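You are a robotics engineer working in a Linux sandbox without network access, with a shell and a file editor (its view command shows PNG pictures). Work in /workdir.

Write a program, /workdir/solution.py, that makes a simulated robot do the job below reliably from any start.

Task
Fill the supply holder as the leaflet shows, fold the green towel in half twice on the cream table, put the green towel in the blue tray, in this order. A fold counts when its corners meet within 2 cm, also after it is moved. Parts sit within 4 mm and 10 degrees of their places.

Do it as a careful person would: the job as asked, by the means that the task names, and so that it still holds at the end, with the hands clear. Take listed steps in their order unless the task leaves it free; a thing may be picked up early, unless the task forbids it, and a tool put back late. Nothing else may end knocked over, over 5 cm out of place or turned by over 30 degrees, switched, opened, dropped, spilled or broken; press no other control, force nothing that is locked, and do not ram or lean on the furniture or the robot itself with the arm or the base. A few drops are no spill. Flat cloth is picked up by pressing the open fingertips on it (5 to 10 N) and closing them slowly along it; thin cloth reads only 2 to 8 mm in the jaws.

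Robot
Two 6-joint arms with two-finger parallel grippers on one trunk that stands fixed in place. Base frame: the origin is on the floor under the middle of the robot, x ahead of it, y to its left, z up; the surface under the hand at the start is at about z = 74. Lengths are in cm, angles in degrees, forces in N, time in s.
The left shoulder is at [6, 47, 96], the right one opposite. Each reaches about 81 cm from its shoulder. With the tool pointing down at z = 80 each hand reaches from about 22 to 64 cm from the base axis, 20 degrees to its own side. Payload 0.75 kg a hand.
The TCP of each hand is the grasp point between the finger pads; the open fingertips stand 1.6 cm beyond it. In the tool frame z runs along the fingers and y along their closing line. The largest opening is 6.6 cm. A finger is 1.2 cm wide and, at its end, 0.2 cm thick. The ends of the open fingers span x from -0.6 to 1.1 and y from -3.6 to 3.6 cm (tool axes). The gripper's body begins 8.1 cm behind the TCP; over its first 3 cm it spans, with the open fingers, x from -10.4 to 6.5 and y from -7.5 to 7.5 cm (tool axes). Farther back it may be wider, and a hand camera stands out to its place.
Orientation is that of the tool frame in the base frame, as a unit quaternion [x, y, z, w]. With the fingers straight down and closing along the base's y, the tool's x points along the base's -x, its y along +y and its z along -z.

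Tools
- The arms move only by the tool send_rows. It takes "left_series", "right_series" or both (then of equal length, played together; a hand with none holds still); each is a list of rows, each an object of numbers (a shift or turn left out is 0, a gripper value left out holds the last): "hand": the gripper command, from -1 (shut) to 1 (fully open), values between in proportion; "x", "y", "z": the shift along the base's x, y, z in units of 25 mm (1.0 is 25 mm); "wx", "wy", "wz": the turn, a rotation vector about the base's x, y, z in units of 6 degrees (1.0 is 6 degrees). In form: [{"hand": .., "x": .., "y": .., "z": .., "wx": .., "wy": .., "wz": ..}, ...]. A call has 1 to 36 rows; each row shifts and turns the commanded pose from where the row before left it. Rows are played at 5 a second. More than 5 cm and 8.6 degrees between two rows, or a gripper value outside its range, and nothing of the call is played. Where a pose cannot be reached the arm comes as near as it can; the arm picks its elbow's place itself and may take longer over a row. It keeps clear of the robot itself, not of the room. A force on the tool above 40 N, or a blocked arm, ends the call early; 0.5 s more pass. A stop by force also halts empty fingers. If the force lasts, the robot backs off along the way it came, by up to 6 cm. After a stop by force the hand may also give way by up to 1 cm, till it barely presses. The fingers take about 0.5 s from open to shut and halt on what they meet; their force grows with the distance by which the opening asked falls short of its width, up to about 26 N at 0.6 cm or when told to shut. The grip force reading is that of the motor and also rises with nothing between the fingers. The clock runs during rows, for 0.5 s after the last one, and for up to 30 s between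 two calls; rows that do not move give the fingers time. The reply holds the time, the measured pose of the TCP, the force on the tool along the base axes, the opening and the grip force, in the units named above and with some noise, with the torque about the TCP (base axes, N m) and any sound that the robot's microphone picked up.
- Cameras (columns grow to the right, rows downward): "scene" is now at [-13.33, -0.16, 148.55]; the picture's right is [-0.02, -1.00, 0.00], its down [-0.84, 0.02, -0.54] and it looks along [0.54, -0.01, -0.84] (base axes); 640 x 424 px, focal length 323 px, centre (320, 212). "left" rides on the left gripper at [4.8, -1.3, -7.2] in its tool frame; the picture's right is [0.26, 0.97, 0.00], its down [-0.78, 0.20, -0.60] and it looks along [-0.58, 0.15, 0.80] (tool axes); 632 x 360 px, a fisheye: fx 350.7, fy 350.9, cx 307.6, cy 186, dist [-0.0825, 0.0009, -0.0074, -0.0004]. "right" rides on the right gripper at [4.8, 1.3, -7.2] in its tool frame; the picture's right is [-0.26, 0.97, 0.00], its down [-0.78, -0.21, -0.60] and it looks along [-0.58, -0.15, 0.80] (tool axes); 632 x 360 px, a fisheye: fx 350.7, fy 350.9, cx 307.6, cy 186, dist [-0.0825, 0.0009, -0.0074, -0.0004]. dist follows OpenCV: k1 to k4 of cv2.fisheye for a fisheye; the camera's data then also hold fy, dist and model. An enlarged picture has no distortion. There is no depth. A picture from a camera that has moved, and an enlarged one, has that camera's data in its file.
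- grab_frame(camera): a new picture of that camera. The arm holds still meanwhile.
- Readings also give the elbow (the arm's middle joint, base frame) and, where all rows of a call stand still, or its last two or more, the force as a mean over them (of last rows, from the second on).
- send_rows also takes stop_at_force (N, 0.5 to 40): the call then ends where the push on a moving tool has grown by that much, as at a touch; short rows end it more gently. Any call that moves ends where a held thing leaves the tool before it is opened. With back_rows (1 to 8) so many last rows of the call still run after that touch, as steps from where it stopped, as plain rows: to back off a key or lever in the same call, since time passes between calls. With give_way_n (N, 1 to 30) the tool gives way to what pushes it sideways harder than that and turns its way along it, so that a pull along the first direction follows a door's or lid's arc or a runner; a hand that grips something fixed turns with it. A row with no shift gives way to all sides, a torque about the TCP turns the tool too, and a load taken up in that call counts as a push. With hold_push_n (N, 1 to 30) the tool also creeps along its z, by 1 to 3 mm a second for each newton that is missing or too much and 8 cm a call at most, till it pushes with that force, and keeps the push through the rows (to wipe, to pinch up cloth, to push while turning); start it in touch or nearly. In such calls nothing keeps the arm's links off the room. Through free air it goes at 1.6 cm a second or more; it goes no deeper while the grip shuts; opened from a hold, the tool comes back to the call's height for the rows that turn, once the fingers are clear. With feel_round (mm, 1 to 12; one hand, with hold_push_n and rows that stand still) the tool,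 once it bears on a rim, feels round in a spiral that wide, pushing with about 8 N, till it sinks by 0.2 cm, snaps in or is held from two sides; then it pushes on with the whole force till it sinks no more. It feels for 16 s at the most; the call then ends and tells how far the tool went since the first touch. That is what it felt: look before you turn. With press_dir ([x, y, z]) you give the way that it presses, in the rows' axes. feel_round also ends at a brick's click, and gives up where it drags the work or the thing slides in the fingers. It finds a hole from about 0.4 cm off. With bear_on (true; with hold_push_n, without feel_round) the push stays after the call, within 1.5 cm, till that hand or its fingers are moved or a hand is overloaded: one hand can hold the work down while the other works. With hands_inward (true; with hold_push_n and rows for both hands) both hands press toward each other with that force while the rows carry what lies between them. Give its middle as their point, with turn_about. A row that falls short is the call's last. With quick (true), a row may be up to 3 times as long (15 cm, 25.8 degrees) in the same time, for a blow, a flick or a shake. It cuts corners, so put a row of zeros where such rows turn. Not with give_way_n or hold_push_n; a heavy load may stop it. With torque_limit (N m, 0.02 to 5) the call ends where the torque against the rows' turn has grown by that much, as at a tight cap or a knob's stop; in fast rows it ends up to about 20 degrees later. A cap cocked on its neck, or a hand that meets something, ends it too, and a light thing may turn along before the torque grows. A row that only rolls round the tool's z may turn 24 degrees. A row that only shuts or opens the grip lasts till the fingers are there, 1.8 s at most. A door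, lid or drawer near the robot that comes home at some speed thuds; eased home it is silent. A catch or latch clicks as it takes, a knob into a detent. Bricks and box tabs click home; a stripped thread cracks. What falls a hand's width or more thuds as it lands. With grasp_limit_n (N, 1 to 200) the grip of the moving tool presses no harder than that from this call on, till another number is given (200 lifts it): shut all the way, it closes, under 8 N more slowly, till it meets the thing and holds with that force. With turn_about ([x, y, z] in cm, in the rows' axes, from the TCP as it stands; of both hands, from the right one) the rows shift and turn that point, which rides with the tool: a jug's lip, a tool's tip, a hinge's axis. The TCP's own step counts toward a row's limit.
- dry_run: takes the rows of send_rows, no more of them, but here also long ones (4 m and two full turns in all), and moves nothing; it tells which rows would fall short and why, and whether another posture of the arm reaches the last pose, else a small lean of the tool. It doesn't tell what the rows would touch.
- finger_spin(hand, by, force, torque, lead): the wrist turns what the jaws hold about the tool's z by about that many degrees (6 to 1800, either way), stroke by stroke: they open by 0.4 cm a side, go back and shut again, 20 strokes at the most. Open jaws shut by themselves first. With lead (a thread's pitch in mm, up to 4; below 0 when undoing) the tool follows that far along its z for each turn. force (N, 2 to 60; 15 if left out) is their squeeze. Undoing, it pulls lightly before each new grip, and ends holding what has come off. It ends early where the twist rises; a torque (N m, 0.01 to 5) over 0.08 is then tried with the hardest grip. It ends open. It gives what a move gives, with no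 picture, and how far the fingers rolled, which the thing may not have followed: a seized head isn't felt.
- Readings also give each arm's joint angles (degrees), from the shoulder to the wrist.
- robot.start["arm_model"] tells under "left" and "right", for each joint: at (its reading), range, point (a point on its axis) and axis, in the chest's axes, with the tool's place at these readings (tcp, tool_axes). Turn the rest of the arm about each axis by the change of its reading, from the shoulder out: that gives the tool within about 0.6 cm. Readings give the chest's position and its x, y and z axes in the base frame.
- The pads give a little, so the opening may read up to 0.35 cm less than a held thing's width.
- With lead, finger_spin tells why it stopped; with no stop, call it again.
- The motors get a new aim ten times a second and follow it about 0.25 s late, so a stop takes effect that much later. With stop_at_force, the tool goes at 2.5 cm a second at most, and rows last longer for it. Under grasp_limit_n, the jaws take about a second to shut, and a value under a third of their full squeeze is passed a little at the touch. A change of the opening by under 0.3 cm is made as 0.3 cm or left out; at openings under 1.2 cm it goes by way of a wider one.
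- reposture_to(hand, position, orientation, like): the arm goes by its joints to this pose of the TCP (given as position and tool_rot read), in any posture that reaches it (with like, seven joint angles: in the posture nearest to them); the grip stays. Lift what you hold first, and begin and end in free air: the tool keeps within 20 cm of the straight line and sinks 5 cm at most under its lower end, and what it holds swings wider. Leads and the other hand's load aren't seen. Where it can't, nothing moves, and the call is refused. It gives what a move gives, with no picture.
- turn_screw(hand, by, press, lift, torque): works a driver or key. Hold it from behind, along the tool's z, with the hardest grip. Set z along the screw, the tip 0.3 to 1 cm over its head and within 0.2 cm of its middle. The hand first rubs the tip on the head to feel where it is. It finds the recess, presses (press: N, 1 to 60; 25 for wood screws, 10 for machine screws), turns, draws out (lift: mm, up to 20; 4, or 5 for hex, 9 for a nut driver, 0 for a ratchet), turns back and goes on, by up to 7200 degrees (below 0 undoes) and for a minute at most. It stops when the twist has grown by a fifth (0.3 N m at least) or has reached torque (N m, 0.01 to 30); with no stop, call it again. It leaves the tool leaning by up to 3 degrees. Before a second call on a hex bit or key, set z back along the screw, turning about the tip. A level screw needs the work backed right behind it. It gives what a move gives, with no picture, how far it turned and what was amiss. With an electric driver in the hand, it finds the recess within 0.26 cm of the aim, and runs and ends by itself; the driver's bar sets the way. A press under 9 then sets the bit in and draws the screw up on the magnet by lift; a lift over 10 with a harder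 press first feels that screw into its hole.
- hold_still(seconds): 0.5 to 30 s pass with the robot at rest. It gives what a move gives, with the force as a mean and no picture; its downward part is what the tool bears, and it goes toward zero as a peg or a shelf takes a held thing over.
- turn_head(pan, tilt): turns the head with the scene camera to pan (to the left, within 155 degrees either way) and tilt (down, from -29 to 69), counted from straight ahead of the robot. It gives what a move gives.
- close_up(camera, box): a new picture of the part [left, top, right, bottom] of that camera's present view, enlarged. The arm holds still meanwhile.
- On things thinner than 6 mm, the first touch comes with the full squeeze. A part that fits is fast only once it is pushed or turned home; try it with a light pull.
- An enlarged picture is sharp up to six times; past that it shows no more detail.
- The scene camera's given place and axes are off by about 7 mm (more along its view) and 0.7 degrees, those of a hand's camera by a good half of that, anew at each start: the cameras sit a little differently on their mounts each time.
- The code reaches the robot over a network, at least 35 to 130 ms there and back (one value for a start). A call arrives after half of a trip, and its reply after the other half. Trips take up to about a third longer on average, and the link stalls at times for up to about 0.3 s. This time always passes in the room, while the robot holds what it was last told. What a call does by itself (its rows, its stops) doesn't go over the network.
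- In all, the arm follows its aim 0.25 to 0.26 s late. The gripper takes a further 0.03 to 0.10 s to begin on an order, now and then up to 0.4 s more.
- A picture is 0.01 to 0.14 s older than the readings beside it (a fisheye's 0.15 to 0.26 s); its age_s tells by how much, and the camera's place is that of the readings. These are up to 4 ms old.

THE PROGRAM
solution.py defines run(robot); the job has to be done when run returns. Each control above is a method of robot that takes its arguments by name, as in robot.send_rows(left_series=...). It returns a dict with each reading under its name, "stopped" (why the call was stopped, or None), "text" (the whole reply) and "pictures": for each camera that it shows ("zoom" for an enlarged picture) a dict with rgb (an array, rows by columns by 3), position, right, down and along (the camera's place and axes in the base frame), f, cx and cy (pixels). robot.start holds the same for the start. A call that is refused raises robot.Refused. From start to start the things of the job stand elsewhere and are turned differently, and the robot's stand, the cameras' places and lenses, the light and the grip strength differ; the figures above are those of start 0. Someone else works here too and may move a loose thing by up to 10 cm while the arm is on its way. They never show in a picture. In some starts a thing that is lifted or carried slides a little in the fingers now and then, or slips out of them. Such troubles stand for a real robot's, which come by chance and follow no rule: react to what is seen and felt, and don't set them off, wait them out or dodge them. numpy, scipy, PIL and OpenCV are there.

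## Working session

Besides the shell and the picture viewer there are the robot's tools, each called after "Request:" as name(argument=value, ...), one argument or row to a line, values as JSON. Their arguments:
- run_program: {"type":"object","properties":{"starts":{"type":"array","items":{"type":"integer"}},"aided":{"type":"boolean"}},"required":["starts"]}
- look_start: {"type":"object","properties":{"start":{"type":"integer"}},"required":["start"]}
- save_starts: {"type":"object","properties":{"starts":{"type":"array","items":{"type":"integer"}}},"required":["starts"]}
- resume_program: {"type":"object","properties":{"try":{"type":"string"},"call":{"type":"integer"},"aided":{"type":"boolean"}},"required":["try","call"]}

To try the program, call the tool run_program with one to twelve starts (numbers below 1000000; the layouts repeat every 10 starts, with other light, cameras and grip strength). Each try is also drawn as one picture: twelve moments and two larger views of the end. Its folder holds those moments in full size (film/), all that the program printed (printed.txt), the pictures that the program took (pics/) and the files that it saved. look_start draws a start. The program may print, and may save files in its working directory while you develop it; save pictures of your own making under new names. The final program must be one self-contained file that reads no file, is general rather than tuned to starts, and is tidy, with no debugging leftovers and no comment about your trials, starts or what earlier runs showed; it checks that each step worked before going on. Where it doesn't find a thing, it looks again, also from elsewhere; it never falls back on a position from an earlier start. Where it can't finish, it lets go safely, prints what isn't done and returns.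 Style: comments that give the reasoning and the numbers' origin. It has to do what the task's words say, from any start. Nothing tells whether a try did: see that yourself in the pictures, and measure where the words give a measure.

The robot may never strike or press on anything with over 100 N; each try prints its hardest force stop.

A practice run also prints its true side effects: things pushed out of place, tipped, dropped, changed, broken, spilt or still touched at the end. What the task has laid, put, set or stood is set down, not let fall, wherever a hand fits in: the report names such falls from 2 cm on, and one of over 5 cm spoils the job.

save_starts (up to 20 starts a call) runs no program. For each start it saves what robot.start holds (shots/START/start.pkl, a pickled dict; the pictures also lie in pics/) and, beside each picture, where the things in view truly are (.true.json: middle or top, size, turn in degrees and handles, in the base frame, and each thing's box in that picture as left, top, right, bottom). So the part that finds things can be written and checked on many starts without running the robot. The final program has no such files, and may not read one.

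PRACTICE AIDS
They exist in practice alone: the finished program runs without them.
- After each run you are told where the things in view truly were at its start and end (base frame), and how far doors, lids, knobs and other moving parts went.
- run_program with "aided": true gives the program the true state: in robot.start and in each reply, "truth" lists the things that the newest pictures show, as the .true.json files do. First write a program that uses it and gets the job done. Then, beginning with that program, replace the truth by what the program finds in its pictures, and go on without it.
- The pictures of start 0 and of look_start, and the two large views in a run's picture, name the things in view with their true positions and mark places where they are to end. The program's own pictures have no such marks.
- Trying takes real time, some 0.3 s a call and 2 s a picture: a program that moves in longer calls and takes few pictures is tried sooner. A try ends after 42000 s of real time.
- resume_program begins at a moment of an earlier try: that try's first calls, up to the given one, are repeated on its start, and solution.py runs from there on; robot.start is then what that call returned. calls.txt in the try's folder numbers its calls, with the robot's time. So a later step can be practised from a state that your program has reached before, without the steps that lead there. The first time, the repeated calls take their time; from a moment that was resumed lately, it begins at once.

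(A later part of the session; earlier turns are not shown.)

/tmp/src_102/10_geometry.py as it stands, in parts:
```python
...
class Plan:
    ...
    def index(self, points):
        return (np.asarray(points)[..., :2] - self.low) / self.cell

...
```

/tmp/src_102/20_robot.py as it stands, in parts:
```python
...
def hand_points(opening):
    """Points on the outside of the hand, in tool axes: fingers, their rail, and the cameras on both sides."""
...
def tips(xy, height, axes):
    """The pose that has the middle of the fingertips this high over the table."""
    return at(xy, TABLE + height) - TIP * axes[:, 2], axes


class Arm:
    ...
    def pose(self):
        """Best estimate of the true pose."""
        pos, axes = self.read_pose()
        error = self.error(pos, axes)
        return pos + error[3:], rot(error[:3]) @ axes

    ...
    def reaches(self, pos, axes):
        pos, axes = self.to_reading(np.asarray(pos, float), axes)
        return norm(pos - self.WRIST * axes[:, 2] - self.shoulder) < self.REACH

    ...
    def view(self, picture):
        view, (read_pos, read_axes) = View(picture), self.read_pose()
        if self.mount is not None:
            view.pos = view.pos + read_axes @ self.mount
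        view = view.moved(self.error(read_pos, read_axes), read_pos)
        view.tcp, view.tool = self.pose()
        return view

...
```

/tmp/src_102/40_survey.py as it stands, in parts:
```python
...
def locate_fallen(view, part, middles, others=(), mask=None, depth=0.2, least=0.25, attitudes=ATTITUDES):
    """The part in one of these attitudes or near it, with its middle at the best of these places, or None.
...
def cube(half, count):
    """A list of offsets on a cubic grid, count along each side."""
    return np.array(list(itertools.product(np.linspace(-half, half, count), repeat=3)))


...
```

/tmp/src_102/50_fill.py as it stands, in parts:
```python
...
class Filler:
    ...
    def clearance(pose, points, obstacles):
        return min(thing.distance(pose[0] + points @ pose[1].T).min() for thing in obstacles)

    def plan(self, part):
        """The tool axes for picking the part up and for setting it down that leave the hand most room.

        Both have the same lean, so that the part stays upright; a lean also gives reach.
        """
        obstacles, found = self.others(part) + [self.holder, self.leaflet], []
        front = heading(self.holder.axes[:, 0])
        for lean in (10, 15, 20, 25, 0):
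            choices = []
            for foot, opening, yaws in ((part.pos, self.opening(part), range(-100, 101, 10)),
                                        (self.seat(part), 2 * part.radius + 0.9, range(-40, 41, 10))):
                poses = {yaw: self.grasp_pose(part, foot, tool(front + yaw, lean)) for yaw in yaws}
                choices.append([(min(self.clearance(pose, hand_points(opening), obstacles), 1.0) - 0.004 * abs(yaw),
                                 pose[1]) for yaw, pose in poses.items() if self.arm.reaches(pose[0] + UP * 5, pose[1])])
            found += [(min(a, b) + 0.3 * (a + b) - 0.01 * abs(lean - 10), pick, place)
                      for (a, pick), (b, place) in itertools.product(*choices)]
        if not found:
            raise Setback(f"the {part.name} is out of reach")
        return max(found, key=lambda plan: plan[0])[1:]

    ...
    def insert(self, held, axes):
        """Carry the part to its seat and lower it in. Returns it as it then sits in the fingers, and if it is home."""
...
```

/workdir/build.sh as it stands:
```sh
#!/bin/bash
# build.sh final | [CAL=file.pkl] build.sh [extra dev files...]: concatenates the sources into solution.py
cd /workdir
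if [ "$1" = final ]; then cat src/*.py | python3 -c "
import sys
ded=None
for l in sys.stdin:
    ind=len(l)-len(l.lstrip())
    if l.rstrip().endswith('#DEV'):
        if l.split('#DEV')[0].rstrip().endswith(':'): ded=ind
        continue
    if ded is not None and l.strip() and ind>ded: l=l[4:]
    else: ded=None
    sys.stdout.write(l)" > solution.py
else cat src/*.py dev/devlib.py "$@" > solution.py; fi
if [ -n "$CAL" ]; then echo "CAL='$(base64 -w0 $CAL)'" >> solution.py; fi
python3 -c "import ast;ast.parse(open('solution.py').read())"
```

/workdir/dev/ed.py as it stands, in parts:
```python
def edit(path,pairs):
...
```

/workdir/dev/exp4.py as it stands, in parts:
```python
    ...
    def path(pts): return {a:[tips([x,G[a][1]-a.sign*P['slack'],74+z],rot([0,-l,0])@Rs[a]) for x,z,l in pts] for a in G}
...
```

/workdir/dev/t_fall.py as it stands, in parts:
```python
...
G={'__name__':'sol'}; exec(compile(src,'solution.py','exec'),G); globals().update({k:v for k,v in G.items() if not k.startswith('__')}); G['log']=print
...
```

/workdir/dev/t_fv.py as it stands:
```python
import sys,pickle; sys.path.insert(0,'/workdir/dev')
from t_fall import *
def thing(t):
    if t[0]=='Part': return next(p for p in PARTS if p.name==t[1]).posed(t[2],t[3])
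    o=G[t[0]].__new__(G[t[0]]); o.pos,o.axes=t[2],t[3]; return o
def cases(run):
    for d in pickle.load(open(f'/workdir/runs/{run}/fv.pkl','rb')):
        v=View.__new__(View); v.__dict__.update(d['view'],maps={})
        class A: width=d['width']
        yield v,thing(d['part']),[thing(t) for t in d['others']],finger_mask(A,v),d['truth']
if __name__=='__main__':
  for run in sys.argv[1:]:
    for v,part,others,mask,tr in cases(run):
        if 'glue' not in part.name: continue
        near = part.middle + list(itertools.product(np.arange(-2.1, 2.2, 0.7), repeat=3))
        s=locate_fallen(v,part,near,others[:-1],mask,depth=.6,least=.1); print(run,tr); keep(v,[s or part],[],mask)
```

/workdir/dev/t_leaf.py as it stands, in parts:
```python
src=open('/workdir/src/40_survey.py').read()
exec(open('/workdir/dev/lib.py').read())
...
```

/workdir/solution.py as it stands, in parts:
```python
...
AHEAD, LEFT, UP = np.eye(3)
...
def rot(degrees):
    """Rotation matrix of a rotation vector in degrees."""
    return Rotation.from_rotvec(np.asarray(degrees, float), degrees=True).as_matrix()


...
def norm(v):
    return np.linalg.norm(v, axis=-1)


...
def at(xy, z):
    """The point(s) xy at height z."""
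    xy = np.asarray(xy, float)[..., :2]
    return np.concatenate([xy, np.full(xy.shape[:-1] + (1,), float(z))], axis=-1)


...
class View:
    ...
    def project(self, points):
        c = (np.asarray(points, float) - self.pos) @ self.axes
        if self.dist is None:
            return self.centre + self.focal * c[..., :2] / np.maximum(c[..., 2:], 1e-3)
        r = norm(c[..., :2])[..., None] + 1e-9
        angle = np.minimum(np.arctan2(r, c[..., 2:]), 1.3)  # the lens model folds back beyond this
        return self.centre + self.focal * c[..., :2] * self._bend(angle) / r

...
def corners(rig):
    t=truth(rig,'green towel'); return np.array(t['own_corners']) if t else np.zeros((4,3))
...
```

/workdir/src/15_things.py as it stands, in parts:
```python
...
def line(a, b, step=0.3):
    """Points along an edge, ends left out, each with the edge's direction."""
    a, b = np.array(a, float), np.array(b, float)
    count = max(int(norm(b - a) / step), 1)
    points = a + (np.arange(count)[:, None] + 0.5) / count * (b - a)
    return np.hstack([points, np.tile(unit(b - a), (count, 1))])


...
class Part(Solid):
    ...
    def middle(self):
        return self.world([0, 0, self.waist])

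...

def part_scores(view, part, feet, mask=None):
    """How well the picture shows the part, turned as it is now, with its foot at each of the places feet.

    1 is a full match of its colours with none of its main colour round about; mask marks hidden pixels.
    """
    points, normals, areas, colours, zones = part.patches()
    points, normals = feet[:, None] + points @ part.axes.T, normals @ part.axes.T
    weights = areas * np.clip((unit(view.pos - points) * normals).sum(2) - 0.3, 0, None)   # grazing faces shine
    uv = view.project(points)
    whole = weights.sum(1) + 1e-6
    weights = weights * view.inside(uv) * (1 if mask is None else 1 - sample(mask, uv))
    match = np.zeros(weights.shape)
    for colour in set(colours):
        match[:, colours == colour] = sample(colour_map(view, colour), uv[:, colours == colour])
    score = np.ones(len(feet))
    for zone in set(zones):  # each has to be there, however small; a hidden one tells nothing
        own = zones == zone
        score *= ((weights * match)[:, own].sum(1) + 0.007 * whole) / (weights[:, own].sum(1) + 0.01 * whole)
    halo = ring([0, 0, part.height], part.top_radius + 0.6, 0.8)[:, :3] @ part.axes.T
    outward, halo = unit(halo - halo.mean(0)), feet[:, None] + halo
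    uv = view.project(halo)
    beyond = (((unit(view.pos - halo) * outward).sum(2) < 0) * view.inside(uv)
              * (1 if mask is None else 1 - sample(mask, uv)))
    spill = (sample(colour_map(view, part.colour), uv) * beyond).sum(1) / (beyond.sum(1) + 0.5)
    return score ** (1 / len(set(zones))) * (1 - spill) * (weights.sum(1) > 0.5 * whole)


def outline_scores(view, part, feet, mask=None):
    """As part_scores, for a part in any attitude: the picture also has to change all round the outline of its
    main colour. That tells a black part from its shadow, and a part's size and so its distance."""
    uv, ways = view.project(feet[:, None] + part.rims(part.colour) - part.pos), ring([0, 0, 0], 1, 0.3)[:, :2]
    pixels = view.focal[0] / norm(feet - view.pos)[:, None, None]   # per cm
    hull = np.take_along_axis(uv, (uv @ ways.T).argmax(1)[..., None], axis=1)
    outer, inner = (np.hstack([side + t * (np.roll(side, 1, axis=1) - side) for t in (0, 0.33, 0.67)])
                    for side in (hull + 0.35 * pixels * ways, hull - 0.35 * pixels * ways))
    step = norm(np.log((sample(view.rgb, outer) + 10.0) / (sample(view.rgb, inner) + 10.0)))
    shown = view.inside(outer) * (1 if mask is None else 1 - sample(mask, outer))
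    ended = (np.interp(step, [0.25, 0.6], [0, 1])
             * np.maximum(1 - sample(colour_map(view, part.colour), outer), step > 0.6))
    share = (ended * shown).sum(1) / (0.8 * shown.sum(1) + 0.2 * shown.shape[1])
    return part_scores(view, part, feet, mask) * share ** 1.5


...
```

```bash
cd /workdir && cat > /tmp/t33.py <<'E'
import sys,glob; cut=sys.argv[1]; sys.argv=sys.argv[:1]; sys.path.insert(0,'/workdir/dev')
from t_fv import *
import t_fall
code=open('/workdir/src/15_things.py').read()
fn=code[code.index('def part_scores'):code.index('def outline_scores')]
exec(fn.replace('- 0.3, 0','- %s, 0'%cut),t_fall.G)
rec=[]
t_fall.G['log']=lambda *a:rec.append(a)
for f in sorted(glob.glob('/workdir/runs/*/fv.pkl')):
    run=f.split('/')[-2]
    for i,(v,part,others,mask,tr) in enumerate(cases(run)):
        if i>1: break
        s=locate_fallen(v,part,part.middle+cube(2.8,9),others[:-1],mask,depth=.6,least=.12)
        print(run,i,part.name,rec[-1][4][0][0] if rec[-1][4] else None, s and (s.axes[:,2].round(1).tolist(),s.middle.round(1).tolist()),'|',str(tr).replace('array','')[:70],flush=True)
E
(python3 /tmp/t33.py 0.15 > /tmp/a.txt 2>&1 &  python3 /tmp/t33.py 0.3 > /tmp/b.txt 2>&1; wait); sleep 5; paste -d'\n' /tmp/a.txt /tmp/b.txt | cut -c1-160
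```

```text
092_start400 0 fuse jar 0.9 ([-0.0, -0.1, 1.0], [51.7, 34.8, 78.0]) | {'centre': [51.8, 33.7, 78.1], 'yaw': -125.0, 'tilt': 0, 'foot_top_z':
092_start400 0 fuse jar 0.9 ([-0.0, -0.1, 1.0], [51.7, 34.8, 78.0]) | {'centre': [51.8, 33.7, 78.1], 'yaw': -125.0, 'tilt': 0, 'foot_top_z':
092_start400 1 fuse jar 0.97 ([0.0, -0.0, 1.0], [51.7, 34.7, 78.0]) | {'centre': [51.8, 33.7, 78.1], 'yaw': -125.0, 'tilt': 0, 'foot_top_z':
092_start400 1 fuse jar 0.95 ([0.0, -0.0, 1.0], [51.7, 34.7, 78.0]) | {'centre': [51.8, 33.7, 78.1], 'yaw': -125.0, 'tilt': 0, 'foot_top_z':
092_start401 0 red spool 0.74 ([-0.6, 0.8, 0.0], [62.7, 27.2, 76.4]) | {'centre': [63.2, 26.1, 76.2], 'yaw': 39.0, 'tilt': 90, 'foot_top_z': 
092_start401 0 red spool 0.78 ([-0.6, 0.8, 0.0], [62.7, 27.2, 76.4]) | {'centre': [63.2, 26.1, 76.2], 'yaw': 39.0, 'tilt': 90, 'foot_top_z': 
092_start401 1 red spool 0.79 ([-0.6, 0.8, 0.0], [62.7, 27.1, 76.4]) | {'centre': [63.2, 26.1, 76.2], 'yaw': 39.0, 'tilt': 90, 'foot_top_z': 
092_start401 1 red spool 0.79 ([-0.6, 0.8, 0.0], [62.7, 27.1, 76.4]) | {'centre': [63.2, 26.1, 76.2], 'yaw': 39.0, 'tilt': 90, 'foot_top_z': 
092_start402 0 fuse jar 0.65 ([0.0, -0.0, 1.0], [57.1, 35.2, 78.0]) | {'centre': [56.6, 33.7, 78.1], 'yaw': 78.0, 'tilt': 0, 'foot_top_z': [
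092_start402 0 fuse jar 0.65 ([0.0, -0.0, 1.0], [57.1, 35.2, 78.0]) | {'centre': [56.6, 33.7, 78.1], 'yaw': 78.0, 'tilt': 0, 'foot_top_z': [
092_start402 1 fuse jar 0.69 ([0.0, -0.1, 1.0], [57.1, 35.3, 78.0]) | {'centre': [56.6, 33.7, 78.1], 'yaw': 78.0, 'tilt': 0, 'foot_top_z': [
092_start402 1 fuse jar 0.79 ([-0.0, -0.1, 1.0], [57.2, 35.4, 77.9]) | {'centre': [56.6, 33.7, 78.1], 'yaw': 78.0, 'tilt': 0, 'foot_top_z': [
092_start403 0 green spool 0.39 ([-0.0, -0.4, 0.9], [53.0, 29.1, 77.1]) | {'centre': [51.9, 29.2, 77.0], 'yaw': 118.0, 'tilt': 20, 'foot_top_z':
092_start403 0 green spool 0.37 ([-0.0, -0.1, 1.0], [53.0, 28.7, 77.1]) | {'centre': [51.9, 29.2, 77.0], 'yaw': 118.0, 'tilt': 20, 'foot_top_z':
092_start403 1 green spool 0.39 ([0.0, -0.2, 1.0], [52.9, 28.8, 76.9]) | {'centre': [51.9, 29.2, 77.0], 'yaw': 118.0, 'tilt': 20, 'foot_top_z':
092_start403 1 green spool 0.39 ([0.0, -0.2, 1.0], [52.9, 28.8, 76.9]) | {'centre': [51.9, 29.2, 77.0], 'yaw': 118.0, 'tilt': 20, 'foot_top_z':
093_start402 0 glue bottle 0.24 ([-0.3, -0.9, 0.4], [56.4, 42.7, 77.3]) | {'centre': [55.8, 41.1, 77.8], 'yaw': -1.0, 'tilt': 70, 'foot_top_z': 
093_start402 0 glue bottle 0.24 ([-0.3, -0.9, 0.4], [56.4, 42.8, 77.3]) | {'centre': [55.8, 41.1, 77.8], 'yaw': -1.0, 'tilt': 70, 'foot_top_z': 
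093_start402 1 glue bottle 0.48 ([-0.3, -0.9, 0.3], [56.3, 43.0, 77.7]) | {'centre': [55.8, 41.1, 77.8], 'yaw': -1.0, 'tilt': 70, 'foot_top_z': 
093_start402 1 glue bottle 0.48 ([-0.3, -0.9, 0.3], [56.3, 43.0, 77.7]) | {'centre': [55.8, 41.1, 77.8], 'yaw': -1.0, 'tilt': 70, 'foot_top_z': 
093_start405 0 black spool 0.58 ([0.0, -0.0, 1.0], [56.6, 31.0, 76.4]) | {'centre': [57.2, 32.3, 76.3], 'yaw': 22.0, 'tilt': 180, 'foot_top_z':
093_start405 0 black spool 0.59 ([0.0, -0.0, 1.0], [56.6, 31.0, 76.4]) | {'centre': [57.2, 32.3, 76.3], 'yaw': 22.0, 'tilt': 180, 'foot_top_z':
093_start405 1 black spool 0.22 ([0.2, -1.0, -0.0], [57.1, 28.5, 76.5]) | {'centre': [57.2, 32.3, 76.3], 'yaw': 22.0, 'tilt': 180, 'foot_top_z':
093_start405 1 black spool 0.3 ([0.0, 0.1, 1.0], [55.6, 30.3, 77.1]) | {'centre': [57.2, 32.3, 76.3], 'yaw': 22.0, 'tilt': 180, 'foot_top_z':
093_start406 0 green spool 0.59 ([0.2, 0.0, 1.0], [51.8, 41.2, 77.1]) | {'centre': [50.7, 39.6, 77.3], 'yaw': -7.0, 'tilt': 22, 'foot_top_z': 
093_start406 0 green spool 0.59 ([0.2, 0.0, 1.0], [51.8, 41.2, 77.1]) | {'centre': [50.7, 39.6, 77.3], 'yaw': -7.0, 'tilt': 22, 'foot_top_z': 
093_start408 0 green spool 0.55 ([-0.7, 0.6, 0.4], [57.5, 30.5, 77.5]) | {'centre': [56.8, 31.3, 77.4], 'yaw': 58.0, 'tilt': 67, 'foot_top_z': 
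093_start408 0 green spool 0.55 ([-0.7, 0.6, 0.4], [57.5, 30.5, 77.5]) | {'centre': [56.8, 31.3, 77.4], 'yaw': 58.0, 'tilt': 67, 'foot_top_z': 
093_start408 1 green spool 0.68 ([-0.7, 0.7, 0.2], [57.4, 30.3, 77.8]) | {'centre': [56.8, 31.3, 77.4], 'yaw': 58.0, 'tilt': 67, 'foot_top_z': 
093_start408 1 green spool 0.68 ([-0.7, 0.7, 0.2], [57.4, 30.3, 77.8]) | {'centre': [56.8, 31.3, 77.4], 'yaw': 58.0, 'tilt': 67, 'foot_top_z': 
093_start409 0 glue bottle 0.41 ([0.8, -0.6, 0.0], [41.3, 35.5, 75.1]) | {'centre': [43.1, 34.9, 75.5], 'yaw': 57.0, 'tilt': 90, 'foot_top_z': 
093_start409 0 glue bottle 0.41 ([0.8, -0.5, -0.0], [41.3, 35.4, 75.4]) | {'centre': [43.1, 34.9, 75.5], 'yaw': 57.0, 'tilt': 90, 'foot_top_z': 
093_start409 1 glue bottle 0.4 ([0.8, -0.5, 0.0], [41.3, 35.4, 75.1]) | {'centre': [43.1, 34.9, 75.5], 'yaw': 57.0, 'tilt': 90, 'foot_top_z': 
093_start409 1 glue bottle 0.39 ([0.8, -0.5, 0.0], [41.3, 35.4, 75.1]) | {'centre': [43.1, 34.9, 75.5], 'yaw': 57.0, 'tilt': 90, 'foot_top_z': 
093_start410 0 black spool 0.24 ([-0.3, -0.9, 0.1], [63.5, 37.3, 75.9]) | {'centre': [63.1, 35.9, 76.1], 'yaw': 166.0, 'tilt': 90, 'foot_top_z':
093_start410 0 black spool 0.25 ([-0.4, -0.9, 0.1], [63.7, 37.3, 75.7]) | {'centre': [63.1, 35.9, 76.1], 'yaw': 166.0, 'tilt': 90, 'foot_top_z':
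093_start410 1 black spool 0.49 ([-0.3, -1.0, 0.0], [62.8, 37.5, 76.2]) | {'centre': [63.1, 35.9, 76.1], 'yaw': 166.0, 'tilt': 90, 'foot_top_z':
093_start410 1 black spool 0.49 ([-0.3, -1.0, 0.0], [62.8, 37.5, 76.2]) | {'centre': [63.1, 35.9, 76.1], 'yaw': 166.0, 'tilt': 90, 'foot_top_z':
093_start413 0 black spool 0.44 ([-0.0, -1.0, 0.0], [64.2, 40.3, 76.2]) | {'centre': [64.0, 40.1, 76.2], 'yaw': 0.0, 'tilt': 90, 'foot_top_z': [
093_start413 0 black spool 0.44 ([-0.0, -1.0, 0.0], [64.2, 40.3, 76.2]) | {'centre': [64.0, 40.1, 76.2], 'yaw': 0.0, 'tilt': 90, 'foot_top_z': [
093_start413 1 black spool 0.48 ([-0.0, -1.0, -0.0], [64.2, 40.6, 76.4]) | {'centre': [64.0, 40.1, 76.2], 'yaw': 0.0, 'tilt': 90, 'foot_top_z': [
093_start413 1 black spool 0.45 ([-0.0, -1.0, -0.0], [64.2, 40.6, 76.4]) | {'centre': [64.0, 40.1, 76.2], 'yaw': 0.0, 'tilt': 90, 'foot_top_z': [
094_start403 0 red spool 0.91 ([0.0, 0.0, 1.0], [51.5, 41.8, 77.6]) | {'centre': [50.4, 42.2, 77.5], 'yaw': -79.0, 'tilt': 0, 'foot_top_z': 
094_start403 0 red spool 0.91 ([0.0, 0.0, 1.0], [51.5, 41.8, 77.6]) | {'centre': [50.4, 42.2, 77.5], 'yaw': -79.0, 'tilt': 0, 'foot_top_z': 
094_start403 1 red spool 0.81 ([-0.0, 0.0, 1.0], [51.5, 41.8, 77.5]) | {'centre': [50.4, 42.2, 77.5], 'yaw': -79.0, 'tilt': 0, 'foot_top_z': 
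094_start403 1 red spool 0.81 ([-0.0, 0.0, 1.0], [51.5, 41.8, 77.5]) | {'centre': [50.4, 42.2, 77.5], 'yaw': -79.0, 'tilt': 0, 'foot_top_z': 
094_start404 0 grease pot 0.4 ([-0.3, -0.0, 0.9], [50.7, 33.2, 77.6]) | {'centre': [49.9, 31.8, 77.6], 'yaw': 154.0, 'tilt': 0, 'foot_top_z': 
094_start404 0 grease pot 0.41 ([-0.3, -0.2, 0.9], [50.6, 33.5, 77.5]) | {'centre': [49.9, 31.8, 77.6], 'yaw': 154.0, 'tilt': 0, 'foot_top_z': 
094_start404 1 grease pot 0.92 ([-0.0, 0.0, 1.0], [50.1, 32.7, 77.5]) | {'centre': [49.9, 31.8, 77.6], 'yaw': 154.0, 'tilt': 0, 'foot_top_z': 
094_start404 1 grease pot 0.85 ([-0.0, 0.0, 1.0], [50.1, 32.7, 77.5]) | {'centre': [49.9, 31.8, 77.6], 'yaw': 154.0, 'tilt': 0, 'foot_top_z': 
094_start405 0 black spool 0.59 ([0.0, -0.0, 1.0], [58.0, 31.1, 76.3]) | {'centre': [58.6, 32.3, 76.3], 'yaw': 134.0, 'tilt': 180, 'foot_top_z'
094_start405 0 black spool 0.59 ([0.0, -0.0, 1.0], [58.0, 31.1, 76.3]) | {'centre': [58.6, 32.3, 76.3], 'yaw': 134.0, 'tilt': 180, 'foot_top_z'
094_start405 1 black spool 0.67 ([-0.0, 0.0, 1.0], [57.9, 30.7, 76.2]) | {'centre': [58.6, 32.3, 76.3], 'yaw': 134.0, 'tilt': 180, 'foot_top_z'
094_start405 1 black spool 0.67 ([-0.0, 0.0, 1.0], [57.9, 30.7, 76.2]) | {'centre': [58.6, 32.3, 76.3], 'yaw': 134.0, 'tilt': 180, 'foot_top_z'
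094_start406 0 black spool 0.14 ([-0.6, -0.8, -0.0], [48.2, 35.9, 78.4]) | {'centre': [48.1, 33.1, 77.5], 'yaw': -22.0, 'tilt': 0, 'foot_top_z': 
094_start406 0 black spool 0.14 ([-0.6, -0.8, -0.0], [48.2, 35.9, 78.4]) | {'centre': [48.1, 33.1, 77.5], 'yaw': -22.0, 'tilt': 0, 'foot_top_z': 
094_start406 1 black spool 0.08 None | {'centre': [48.1, 33.1, 77.5], 'yaw': -22.0, 'tilt': 0, 'foot_top_z': 
094_start406 1 black spool 0.08 None | {'centre': [48.1, 33.1, 77.5], 'yaw': -22.0, 'tilt': 0, 'foot_top_z': 
094_start411 0 red spool 0.31 ([-1.0, 0.0, -0.0], [44.3, 42.3, 75.4]) | {'centre': [44.2, 42.5, 76.2], 'yaw': 89.0, 'tilt': 90, 'foot_top_z': 
094_start411 0 red spool 0.32 ([-1.0, 0.0, -0.0], [44.3, 42.3, 75.4]) | {'centre': [44.2, 42.5, 76.2], 'yaw': 89.0, 'tilt': 90, 'foot_top_z': 
094_start411 1 red spool 0.45 ([1.0, -0.0, -0.0], [43.9, 42.3, 75.3]) | {'centre': [44.2, 42.5, 76.2], 'yaw': 89.0, 'tilt': 90, 'foot_top_z': 
094_start411 1 red spool 0.46 ([1.0, -0.0, -0.0], [43.9, 42.3, 75.3]) | {'centre': [44.2, 42.5, 76.2], 'yaw': 89.0, 'tilt': 90, 'foot_top_z': 
094_start412 0 grease pot 0.36 ([-0.4, -0.0, 0.9], [56.9, 28.9, 76.4]) | {'centre': [56.9, 29.0, 77.0], 'yaw': -31.0, 'tilt': 20, 'foot_top_z':
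094_start412 0 grease pot 0.33 ([-0.1, -0.0, 1.0], [56.4, 28.8, 76.5]) | {'centre': [56.9, 29.0, 77.0], 'yaw': -31.0, 'tilt': 20, 'foot_top_z':
094_start412 1 grease pot 0.63 ([-0.1, -0.0, 1.0], [56.4, 28.8, 76.8]) | {'centre': [56.9, 29.0, 77.0], 'yaw': -31.0, 'tilt': 20, 'foot_top_z':
094_start412 1 grease pot 0.63 ([-0.1, -0.0, 1.0], [56.4, 28.8, 76.8]) | {'centre': [56.9, 29.0, 77.0], 'yaw': -31.0, 'tilt': 20, 'foot_top_z':
094_start414 0 glue bottle 0.49 ([0.8, -0.6, -0.0], [52.2, 53.7, 75.7]) | {'centre': [51.8, 51.6, 75.5], 'yaw': 54.0, 'tilt': 90, 'foot_top_z': 
094_start414 0 glue bottle 0.49 ([0.8, -0.6, -0.0], [52.2, 53.7, 75.7]) | {'centre': [51.8, 51.6, 75.5], 'yaw': 54.0, 'tilt': 90, 'foot_top_z': 
094_start414 1 glue bottle 0.12 None | {'centre': [51.8, 51.6, 75.5], 'yaw': 54.0, 'tilt': 90, 'foot_top_z': 
094_start414 1 glue bottle 0.13 ([-0.0, -0.0, 1.0], [50.1, 54.5, 77.4]) | {'centre': [51.8, 51.6, 75.5], 'yaw': 54.0, 'tilt': 90, 'foot_top_z': 
094_start415 0 glue bottle 0.47 ([0.6, -0.8, 0.0], [42.6, 40.4, 75.1]) | {'centre': [43.3, 39.5, 75.5], 'yaw': 36.0, 'tilt': 90, 'foot_top_z': 
094_start415 0 glue bottle 0.47 ([0.6, -0.8, 0.0], [42.6, 40.4, 75.1]) | {'centre': [43.3, 39.5, 75.5], 'yaw': 36.0, 'tilt': 90, 'foot_top_z': 
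094_start415 1 glue bottle 0.5 ([0.6, -0.8, 0.0], [42.3, 40.2, 75.2]) | {'centre': [43.3, 39.5, 75.5], 'yaw': 36.0, 'tilt': 90, 'foot_top_z': 
094_start415 1 glue bottle 0.5 ([0.6, -0.8, 0.0], [42.3, 40.2, 75.2]) | {'centre': [43.3, 39.5, 75.5], 'yaw': 36.0, 'tilt': 90, 'foot_top_z': 
094_start417 0 glue bottle 0.45 ([-0.7, -0.8, 0.0], [45.8, 38.8, 75.3]) | {'centre': [46.5, 37.4, 75.5], 'yaw': 138.0, 'tilt': 90, 'foot_top_z':
094_start417 0 glue bottle 0.44 ([-0.7, -0.8, 0.0], [45.8, 38.8, 75.3]) | {'centre': [46.5, 37.4, 75.5], 'yaw': 138.0, 'tilt': 90, 'foot_top_z':
094_start417 1 glue bottle 0.51 ([-0.7, -0.8, -0.0], [45.8, 39.0, 75.5]) | {'centre': [46.5, 37.4, 75.5], 'yaw': 138.0, 'tilt': 90, 'foot_top_z':
094_start417 1 glue bottle 0.48 ([-0.7, -0.8, -0.0], [45.8, 39.0, 75.5]) | {'centre': [46.5, 37.4, 75.5], 'yaw': 138.0, 'tilt': 90, 'foot_top_z':
094_start418 0 red spool 0.91 ([0.0, 0.0, 1.0], [56.8, 42.8, 76.4]) | {'centre': [58.1, 43.2, 76.3], 'yaw': 145.0, 'tilt': 0, 'foot_top_z': 
094_start418 0 red spool 0.91 ([0.0, 0.0, 1.0], [56.8, 42.8, 76.4]) | {'centre': [58.1, 43.2, 76.3], 'yaw': 145.0, 'tilt': 0, 'foot_top_z': 
094_start418 1 glue bottle 0.55 ([-0.9, 0.3, 0.0], [42.3, 37.7, 75.6]) | {'centre': [42.7, 38.3, 75.5], 'yaw': -109.0, 'tilt': 90, 'foot_top_z'
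094_start418 1 glue bottle 0.55 ([-0.9, 0.3, 0.0], [42.3, 37.7, 75.6]) | {'centre': [42.7, 38.3, 75.5], 'yaw': -109.0, 'tilt': 90, 'foot_top_z'
095_start404 0 green spool 0.71 ([0.2, 0.0, 1.0], [55.9, 30.4, 77.4]) | {'centre': [55.4, 29.0, 77.4], 'yaw': 72.0, 'tilt': 13, 'foot_top_z': 
095_start404 0 green spool 0.71 ([0.2, 0.0, 1.0], [55.9, 30.4, 77.4]) | {'centre': [55.4, 29.0, 77.4], 'yaw': 72.0, 'tilt': 13, 'foot_top_z': 
095_start404 1 green spool 0.73 ([0.2, -0.0, 1.0], [55.8, 30.3, 77.4]) | {'centre': [55.4, 29.0, 77.4], 'yaw': 72.0, 'tilt': 13, 'foot_top_z': 
095_start404 1 green spool 0.73 ([0.2, -0.0, 1.0], [55.8, 30.3, 77.4]) | {'centre': [55.4, 29.0, 77.4], 'yaw': 72.0, 'tilt': 13, 'foot_top_z': 
095_start412 0 green spool 0.79 ([-0.2, 0.1, 1.0], [67.5, 31.4, 75.8]) | {'centre': [68.0, 31.3, 75.9], 'yaw': 100.0, 'tilt': 170, 'foot_top_z'
095_start412 0 green spool 0.8 ([-0.2, 0.1, 1.0], [67.5, 31.4, 75.8]) | {'centre': [68.0, 31.3, 75.9], 'yaw': 100.0, 'tilt': 170, 'foot_top_z'
095_start412 1 green spool 0.79 ([-0.2, 0.1, 1.0], [67.5, 31.3, 76.0]) | {'centre': [68.0, 31.3, 75.9], 'yaw': 100.0, 'tilt': 170, 'foot_top_z'
095_start412 1 green spool 0.8 ([-0.2, 0.1, 1.0], [67.5, 31.3, 76.0]) | {'centre': [68.0, 31.3, 75.9], 'yaw': 100.0, 'tilt': 170, 'foot_top_z'
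095_start415 0 black spool 0.46 ([0.3, -0.0, 1.0], [56.7, 39.3, 76.9]) | {'centre': [56.9, 39.0, 76.9], 'yaw': 166.0, 'tilt': 18, 'foot_top_z':
095_start415 0 black spool 0.46 ([0.3, -0.0, 1.0], [56.7, 39.3, 76.9]) | {'centre': [56.9, 39.0, 76.9], 'yaw': 166.0, 'tilt': 18, 'foot_top_z':
095_start415 1 black spool 0.26 ([0.0, -0.1, 1.0], [56.0, 38.4, 78.2]) | {'centre': [56.9, 39.0, 76.9], 'yaw': 166.0, 'tilt': 18, 'foot_top_z':
095_start415 1 black spool 0.27 ([-0.1, 0.0, 1.0], [54.5, 38.4, 78.6]) | {'centre': [56.9, 39.0, 76.9], 'yaw': 166.0, 'tilt': 18, 'foot_top_z':
095_start417 0 glue bottle 0.7 ([-0.9, -0.4, -0.0], [50.8, 36.8, 75.5]) | {'centre': [51.2, 35.7, 75.5], 'yaw': -67.0, 'tilt': 90, 'foot_top_z':
095_start417 0 glue bottle 0.7 ([-0.9, -0.4, -0.0], [50.8, 36.8, 75.5]) | {'centre': [51.2, 35.7, 75.5], 'yaw': -67.0, 'tilt': 90, 'foot_top_z':
095_start417 1 glue bottle 0.55 ([-0.9, -0.4, -0.0], [51.0, 36.7, 75.8]) | {'centre': [51.2, 35.7, 75.5], 'yaw': -67.0, 'tilt': 90, 'foot_top_z':
095_start417 1 glue bottle 0.56 ([-0.9, -0.4, -0.0], [51.0, 36.7, 75.8]) | {'centre': [51.2, 35.7, 75.5], 'yaw': -67.0, 'tilt': 90, 'foot_top_z':
095_start418 0 grease pot 0.4 ([0.9, 0.5, 0.0], [42.0, 28.8, 76.0]) | {'centre': [43.2, 29.2, 76.1], 'yaw': 118.0, 'tilt': 88, 'foot_top_z':
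095_start418 0 grease pot 0.42 ([0.9, 0.5, -0.0], [42.1, 28.8, 75.9]) | {'centre': [43.2, 29.2, 76.1], 'yaw': 118.0, 'tilt': 88, 'foot_top_z':
095_start418 1 grease pot 0.32 ([0.9, 0.5, 0.1], [41.9, 28.9, 76.1]) | {'centre': [43.2, 29.2, 76.1], 'yaw': 118.0, 'tilt': 88, 'foot_top_z':
095_start418 1 grease pot 0.32 ([0.9, 0.5, 0.1], [41.9, 28.9, 76.1]) | {'centre': [43.2, 29.2, 76.1], 'yaw': 118.0, 'tilt': 88, 'foot_top_z':
095_start419 0 black spool 0.68 ([-0.9, -0.4, 0.0], [40.2, 36.4, 76.2]) | {'centre': [40.6, 36.3, 76.2], 'yaw': -66.0, 'tilt': 90, 'foot_top_z':
095_start419 0 black spool 0.65 ([-0.9, -0.4, 0.0], [40.2, 36.4, 76.2]) | {'centre': [40.6, 36.3, 76.2], 'yaw': -66.0, 'tilt': 90, 'foot_top_z':
095_start419 1 black spool 0.25 ([0.9, 0.4, -0.0], [39.5, 36.4, 74.8]) | {'centre': [40.6, 36.3, 76.2], 'yaw': -66.0, 'tilt': 90, 'foot_top_z':
095_start419 1 black spool 0.25 ([0.9, 0.4, -0.0], [39.5, 36.4, 74.8]) | {'centre': [40.6, 36.3, 76.2], 'yaw': -66.0, 'tilt': 90, 'foot_top_z':
100_start518 0 grease pot 0.43 ([0.3, 0.1, 0.9], [52.8, 29.8, 77.0]) | {'centre': [51.8, 28.8, 77.0], 'yaw': 104.0, 'tilt': 19, 'foot_top_z':
100_start518 0 grease pot 0.43 ([0.3, 0.1, 0.9], [52.8, 29.8, 77.0]) | {'centre': [51.8, 28.8, 77.0], 'yaw': 104.0, 'tilt': 19, 'foot_top_z':
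100_start518 1 grease pot 0.54 ([0.3, 0.0, 0.9], [52.8, 30.0, 77.0]) | {'centre': [51.8, 28.8, 77.0], 'yaw': 104.0, 'tilt': 19, 'foot_top_z':
100_start518 1 grease pot 0.54 ([0.3, 0.0, 0.9], [52.8, 30.0, 77.0]) | {'centre': [51.8, 28.8, 77.0], 'yaw': 104.0, 'tilt': 19, 'foot_top_z':
102_start415 0 grease pot 0.5 ([0.3, 0.0, 0.9], [51.6, 28.9, 76.9]) | {'centre': [51.8, 28.8, 77.0], 'yaw': 32.0, 'tilt': 19, 'foot_top_z': 
102_start415 0 grease pot 0.5 ([0.3, 0.0, 0.9], [51.6, 28.9, 76.9]) | {'centre': [51.8, 28.8, 77.0], 'yaw': 32.0, 'tilt': 19, 'foot_top_z': 
102_start415 1 grease pot 0.6 ([0.3, 0.0, 0.9], [51.5, 28.9, 76.9]) | {'centre': [51.8, 28.8, 77.0], 'yaw': 32.0, 'tilt': 19, 'foot_top_z': 
102_start415 1 grease pot 0.59 ([0.3, 0.0, 0.9], [51.5, 28.9, 76.9]) | {'centre': [51.8, 28.8, 77.0], 'yaw': 32.0, 'tilt': 19, 'foot_top_z': 
102_start518 0 grease pot 0.8 ([-0.0, 0.0, 1.0], [52.9, 29.9, 76.4]) | {'centre': [52.0, 28.8, 76.4], 'yaw': 107.0, 'tilt': 0, 'foot_top_z': 
102_start518 0 grease pot 0.71 ([-0.0, 0.0, 1.0], [52.9, 29.9, 76.4]) | {'centre': [52.0, 28.8, 76.4], 'yaw': 107.0, 'tilt': 0, 'foot_top_z': 
102_start518 1 grease pot 0.69 ([-0.0, 0.0, 1.0], [52.9, 30.0, 76.4]) | {'centre': [52.0, 28.8, 76.4], 'yaw': 107.0, 'tilt': 0, 'foot_top_z': 
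102_start518 1 grease pot 0.69 ([-0.0, 0.0, 1.0], [52.9, 30.0, 76.4]) | {'centre': [52.0, 28.8, 76.4], 'yaw': 107.0, 'tilt': 0, 'foot_top_z': 
102_start527 0 glue bottle 0.52 ([0.0, -0.0, 1.0], [50.0, 37.2, 76.9]) | {'centre': [49.1, 37.0, 77.9], 'yaw': -175.0, 'tilt': 0, 'foot_top_z':
102_start527 0 glue bottle 0.55 ([0.0, -0.0, 1.0], [50.0, 37.2, 76.9]) | {'centre': [49.1, 37.0, 77.9], 'yaw': -175.0, 'tilt': 0, 'foot_top_z':
102_start527 1 glue bottle 0.34 ([0.0, 0.0, 1.0], [49.9, 37.2, 77.0]) | {'centre': [49.1, 37.0, 77.9], 'yaw': -175.0, 'tilt': 0, 'foot_top_z':
102_start527 1 glue bottle 0.45 ([0.0, 0.0, 1.0], [49.9, 37.2, 77.0]) | {'centre': [49.1, 37.0, 77.9], 'yaw': -175.0, 'tilt': 0, 'foot_top_z':
```

```bash
cd /workdir && python3 dev/lint.py | tail -5; python3 dev/mock.py | tail -3; ./build.sh final && grep -n "DEV\|log(\|keep(\|snap(\|truth\|pickle\|open(" solution.py; wc -l solution.py; awk 'length>120' solution.py | head; cp solution.py dev/final_103.py; python3 -m pyflakes solution.py 2>&1 | head
```

```text
undefined {'CAL'}
unused ['run', 'st', 'fold_err', 'tpart', 'loadcal', 'saveview', 'after', 'cloth_only', 'rel']
self? set()
All done.
mock ok, calls 155
349:    rgb, tints = rgb[pale], np.log(rgb[pale][:, ::2] / rgb[pale][:, 1:2])
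411:    step = norm(np.log((sample(view.rgb, outer) + 10.0) / (sample(view.rgb, inner) + 10.0)))
978:        misfit = norm(np.log(np.sort(sides)[::-1] * plan.cell / size)) + 1 - cv2.contourArea(contour) / np.prod(sides)
1090:        tint = np.log(top[..., 1] / top[..., 0])
2024 solution.py
        return np.vstack([line(at(a, z), at(b, z), 0.5) for a, b in zip(corners, corners[1:]) for z in (0, self.HEIGHT)])
        slopes = np.column_stack([((view.project(points + 0.01 * m) - uv) * normals).sum(1) * 100 for m in moves])[found]
    """Tool axes: fingers down, the hand leaning back towards the robot by lean, all turned about the vertical by yaw."""
        return next((lean for lean in range(0, 30, 2) if self.reaches(*tips(xy, height, rot([0, -lean, 0]) @ axes))), 30)
            detours = sum(gap[:-1] + gap[1:] - norm(np.diff(route, axis=0)) for gap, route in zip(gaps, routes.values()))
    to_picture = cv2.getPerspectiveTransform(np.float32([[0, half], [0, -half], [depth, -half], [depth, half]]), corners)
                                 pose[1]) for yaw, pose in poses.items() if self.arm.reaches(pose[0] + UP * 5, pose[1])])
python3.13: No module named pyflakes
```

```bash
cd /workdir && python3 - <<'E'
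import sys; sys.path.insert(0,'dev')
from ed import edit
edit('src/15_things.py',[('''        return np.vstack([line(at(a, z), at(b, z), 0.5) for a, b in zip(corners, corners[1:]) for z in (0, self.HEIGHT)])
''','''        return np.vstack([line(at(a, z), at(b, z), 0.5)
                          for a, b in zip(corners, corners[1:]) for z in (0, self.HEIGHT)])
'''),
('''        slopes = np.column_stack([((view.project(points + 0.01 * m) - uv) * normals).sum(1) * 100 for m in moves])[found]
        step, offsets = np.zeros(6), offsets[found]
''','''        slopes = np.column_stack([((view.project(points + 0.01 * m) - uv) * normals).sum(1) * 100 for m in moves])
        step, slopes, offsets = np.zeros(6), slopes[found], offsets[found]
''')])
edit('src/20_robot.py',[('''"""Tool axes: fingers down, the hand leaning back towards the robot by lean, all turned about the vertical by yaw."""''','''"""Tool axes: fingers down, the hand leaning towards the robot by lean, all turned about the vertical by yaw."""'''),
('''        return next((lean for lean in range(0, 30, 2) if self.reaches(*tips(xy, height, rot([0, -lean, 0]) @ axes))), 30)
''','''        leans = (lean for lean in range(0, 30, 2) if self.reaches(*tips(xy, height, rot([0, -lean, 0]) @ axes)))
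        return next(leans, 30)
'''),
('''            detours = sum(gap[:-1] + gap[1:] - norm(np.diff(route, axis=0)) for gap, route in zip(gaps, routes.values()))
''','''            detours = sum(gap[:-1] + gap[1:] - norm(np.diff(route, axis=0))
                          for gap, route in zip(gaps, routes.values()))
''')])
edit('src/40_survey.py',[('''    to_picture = cv2.getPerspectiveTransform(np.float32([[0, half], [0, -half], [depth, -half], [depth, half]]), corners)
''','''    plate = np.float32([[0, half], [0, -half], [depth, -half], [depth, half]])
    to_picture = cv2.getPerspectiveTransform(plate, corners)
''')])
edit('src/50_fill.py',[('''                choices.append([(min(self.clearance(pose, hand_points(opening), obstacles), 1.0) - 0.004 * abs(yaw),
                                 pose[1]) for yaw, pose in poses.items() if self.arm.reaches(pose[0] + UP * 5, pose[1])])
''','''                choices.append([(min(self.clearance(pose, hand_points(opening), obstacles), 1.0) - 0.004 * abs(yaw),
                                 pose[1]) for yaw, pose in poses.items()
                                if self.arm.reaches(pose[0] + UP * 5, pose[1])])
''')])
E
./build.sh && python3 dev/lint.py | tail -3; python3 dev/mock.py | tail -2; python3 dev/t_seat.py 102_start518 179 | head -2; ./build.sh final; awk 'length>120' solution.py; cp solution.py dev/final_103.py; grep -n -i "trial\|start [0-9]\|earlier\|runs\b\|tried\|tuned" solution.py
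```

```text
undefined {'CAL'}
unused ['run', 'st', 'fold_err', 'tpart', 'loadcal', 'saveview', 'after', 'cloth_only', 'rel']
self? set()
All done.
mock ok, calls 155
[49.95 37.19 74.  ] -0.08053631677577355 [-0.79  0.    0.   -0.02  0.    0.02]
179 red spool [0.   0.15 0.  ] 0.98 [0.1  0.07 0.  ]
216:    """A round part, its origin in the middle of its foot. Its profile runs from the foot's rim up and then
869:    All turns up to span degrees are tried, since the checks repeat. Returns (correlation, change).
1599:        tried = self.refuted.pop(part.name, None) is not None
1606:        elif seen.tilt < 8 and seen.pos[2] < TABLE + 0.6 and self.holder.distance(seen.rims()).min() > 1 and not tried:
1853:        turn = np.clip(heading(side[0] - side[1]) - 91, -12, 12)   # the towel's own edge runs a degree askew
```

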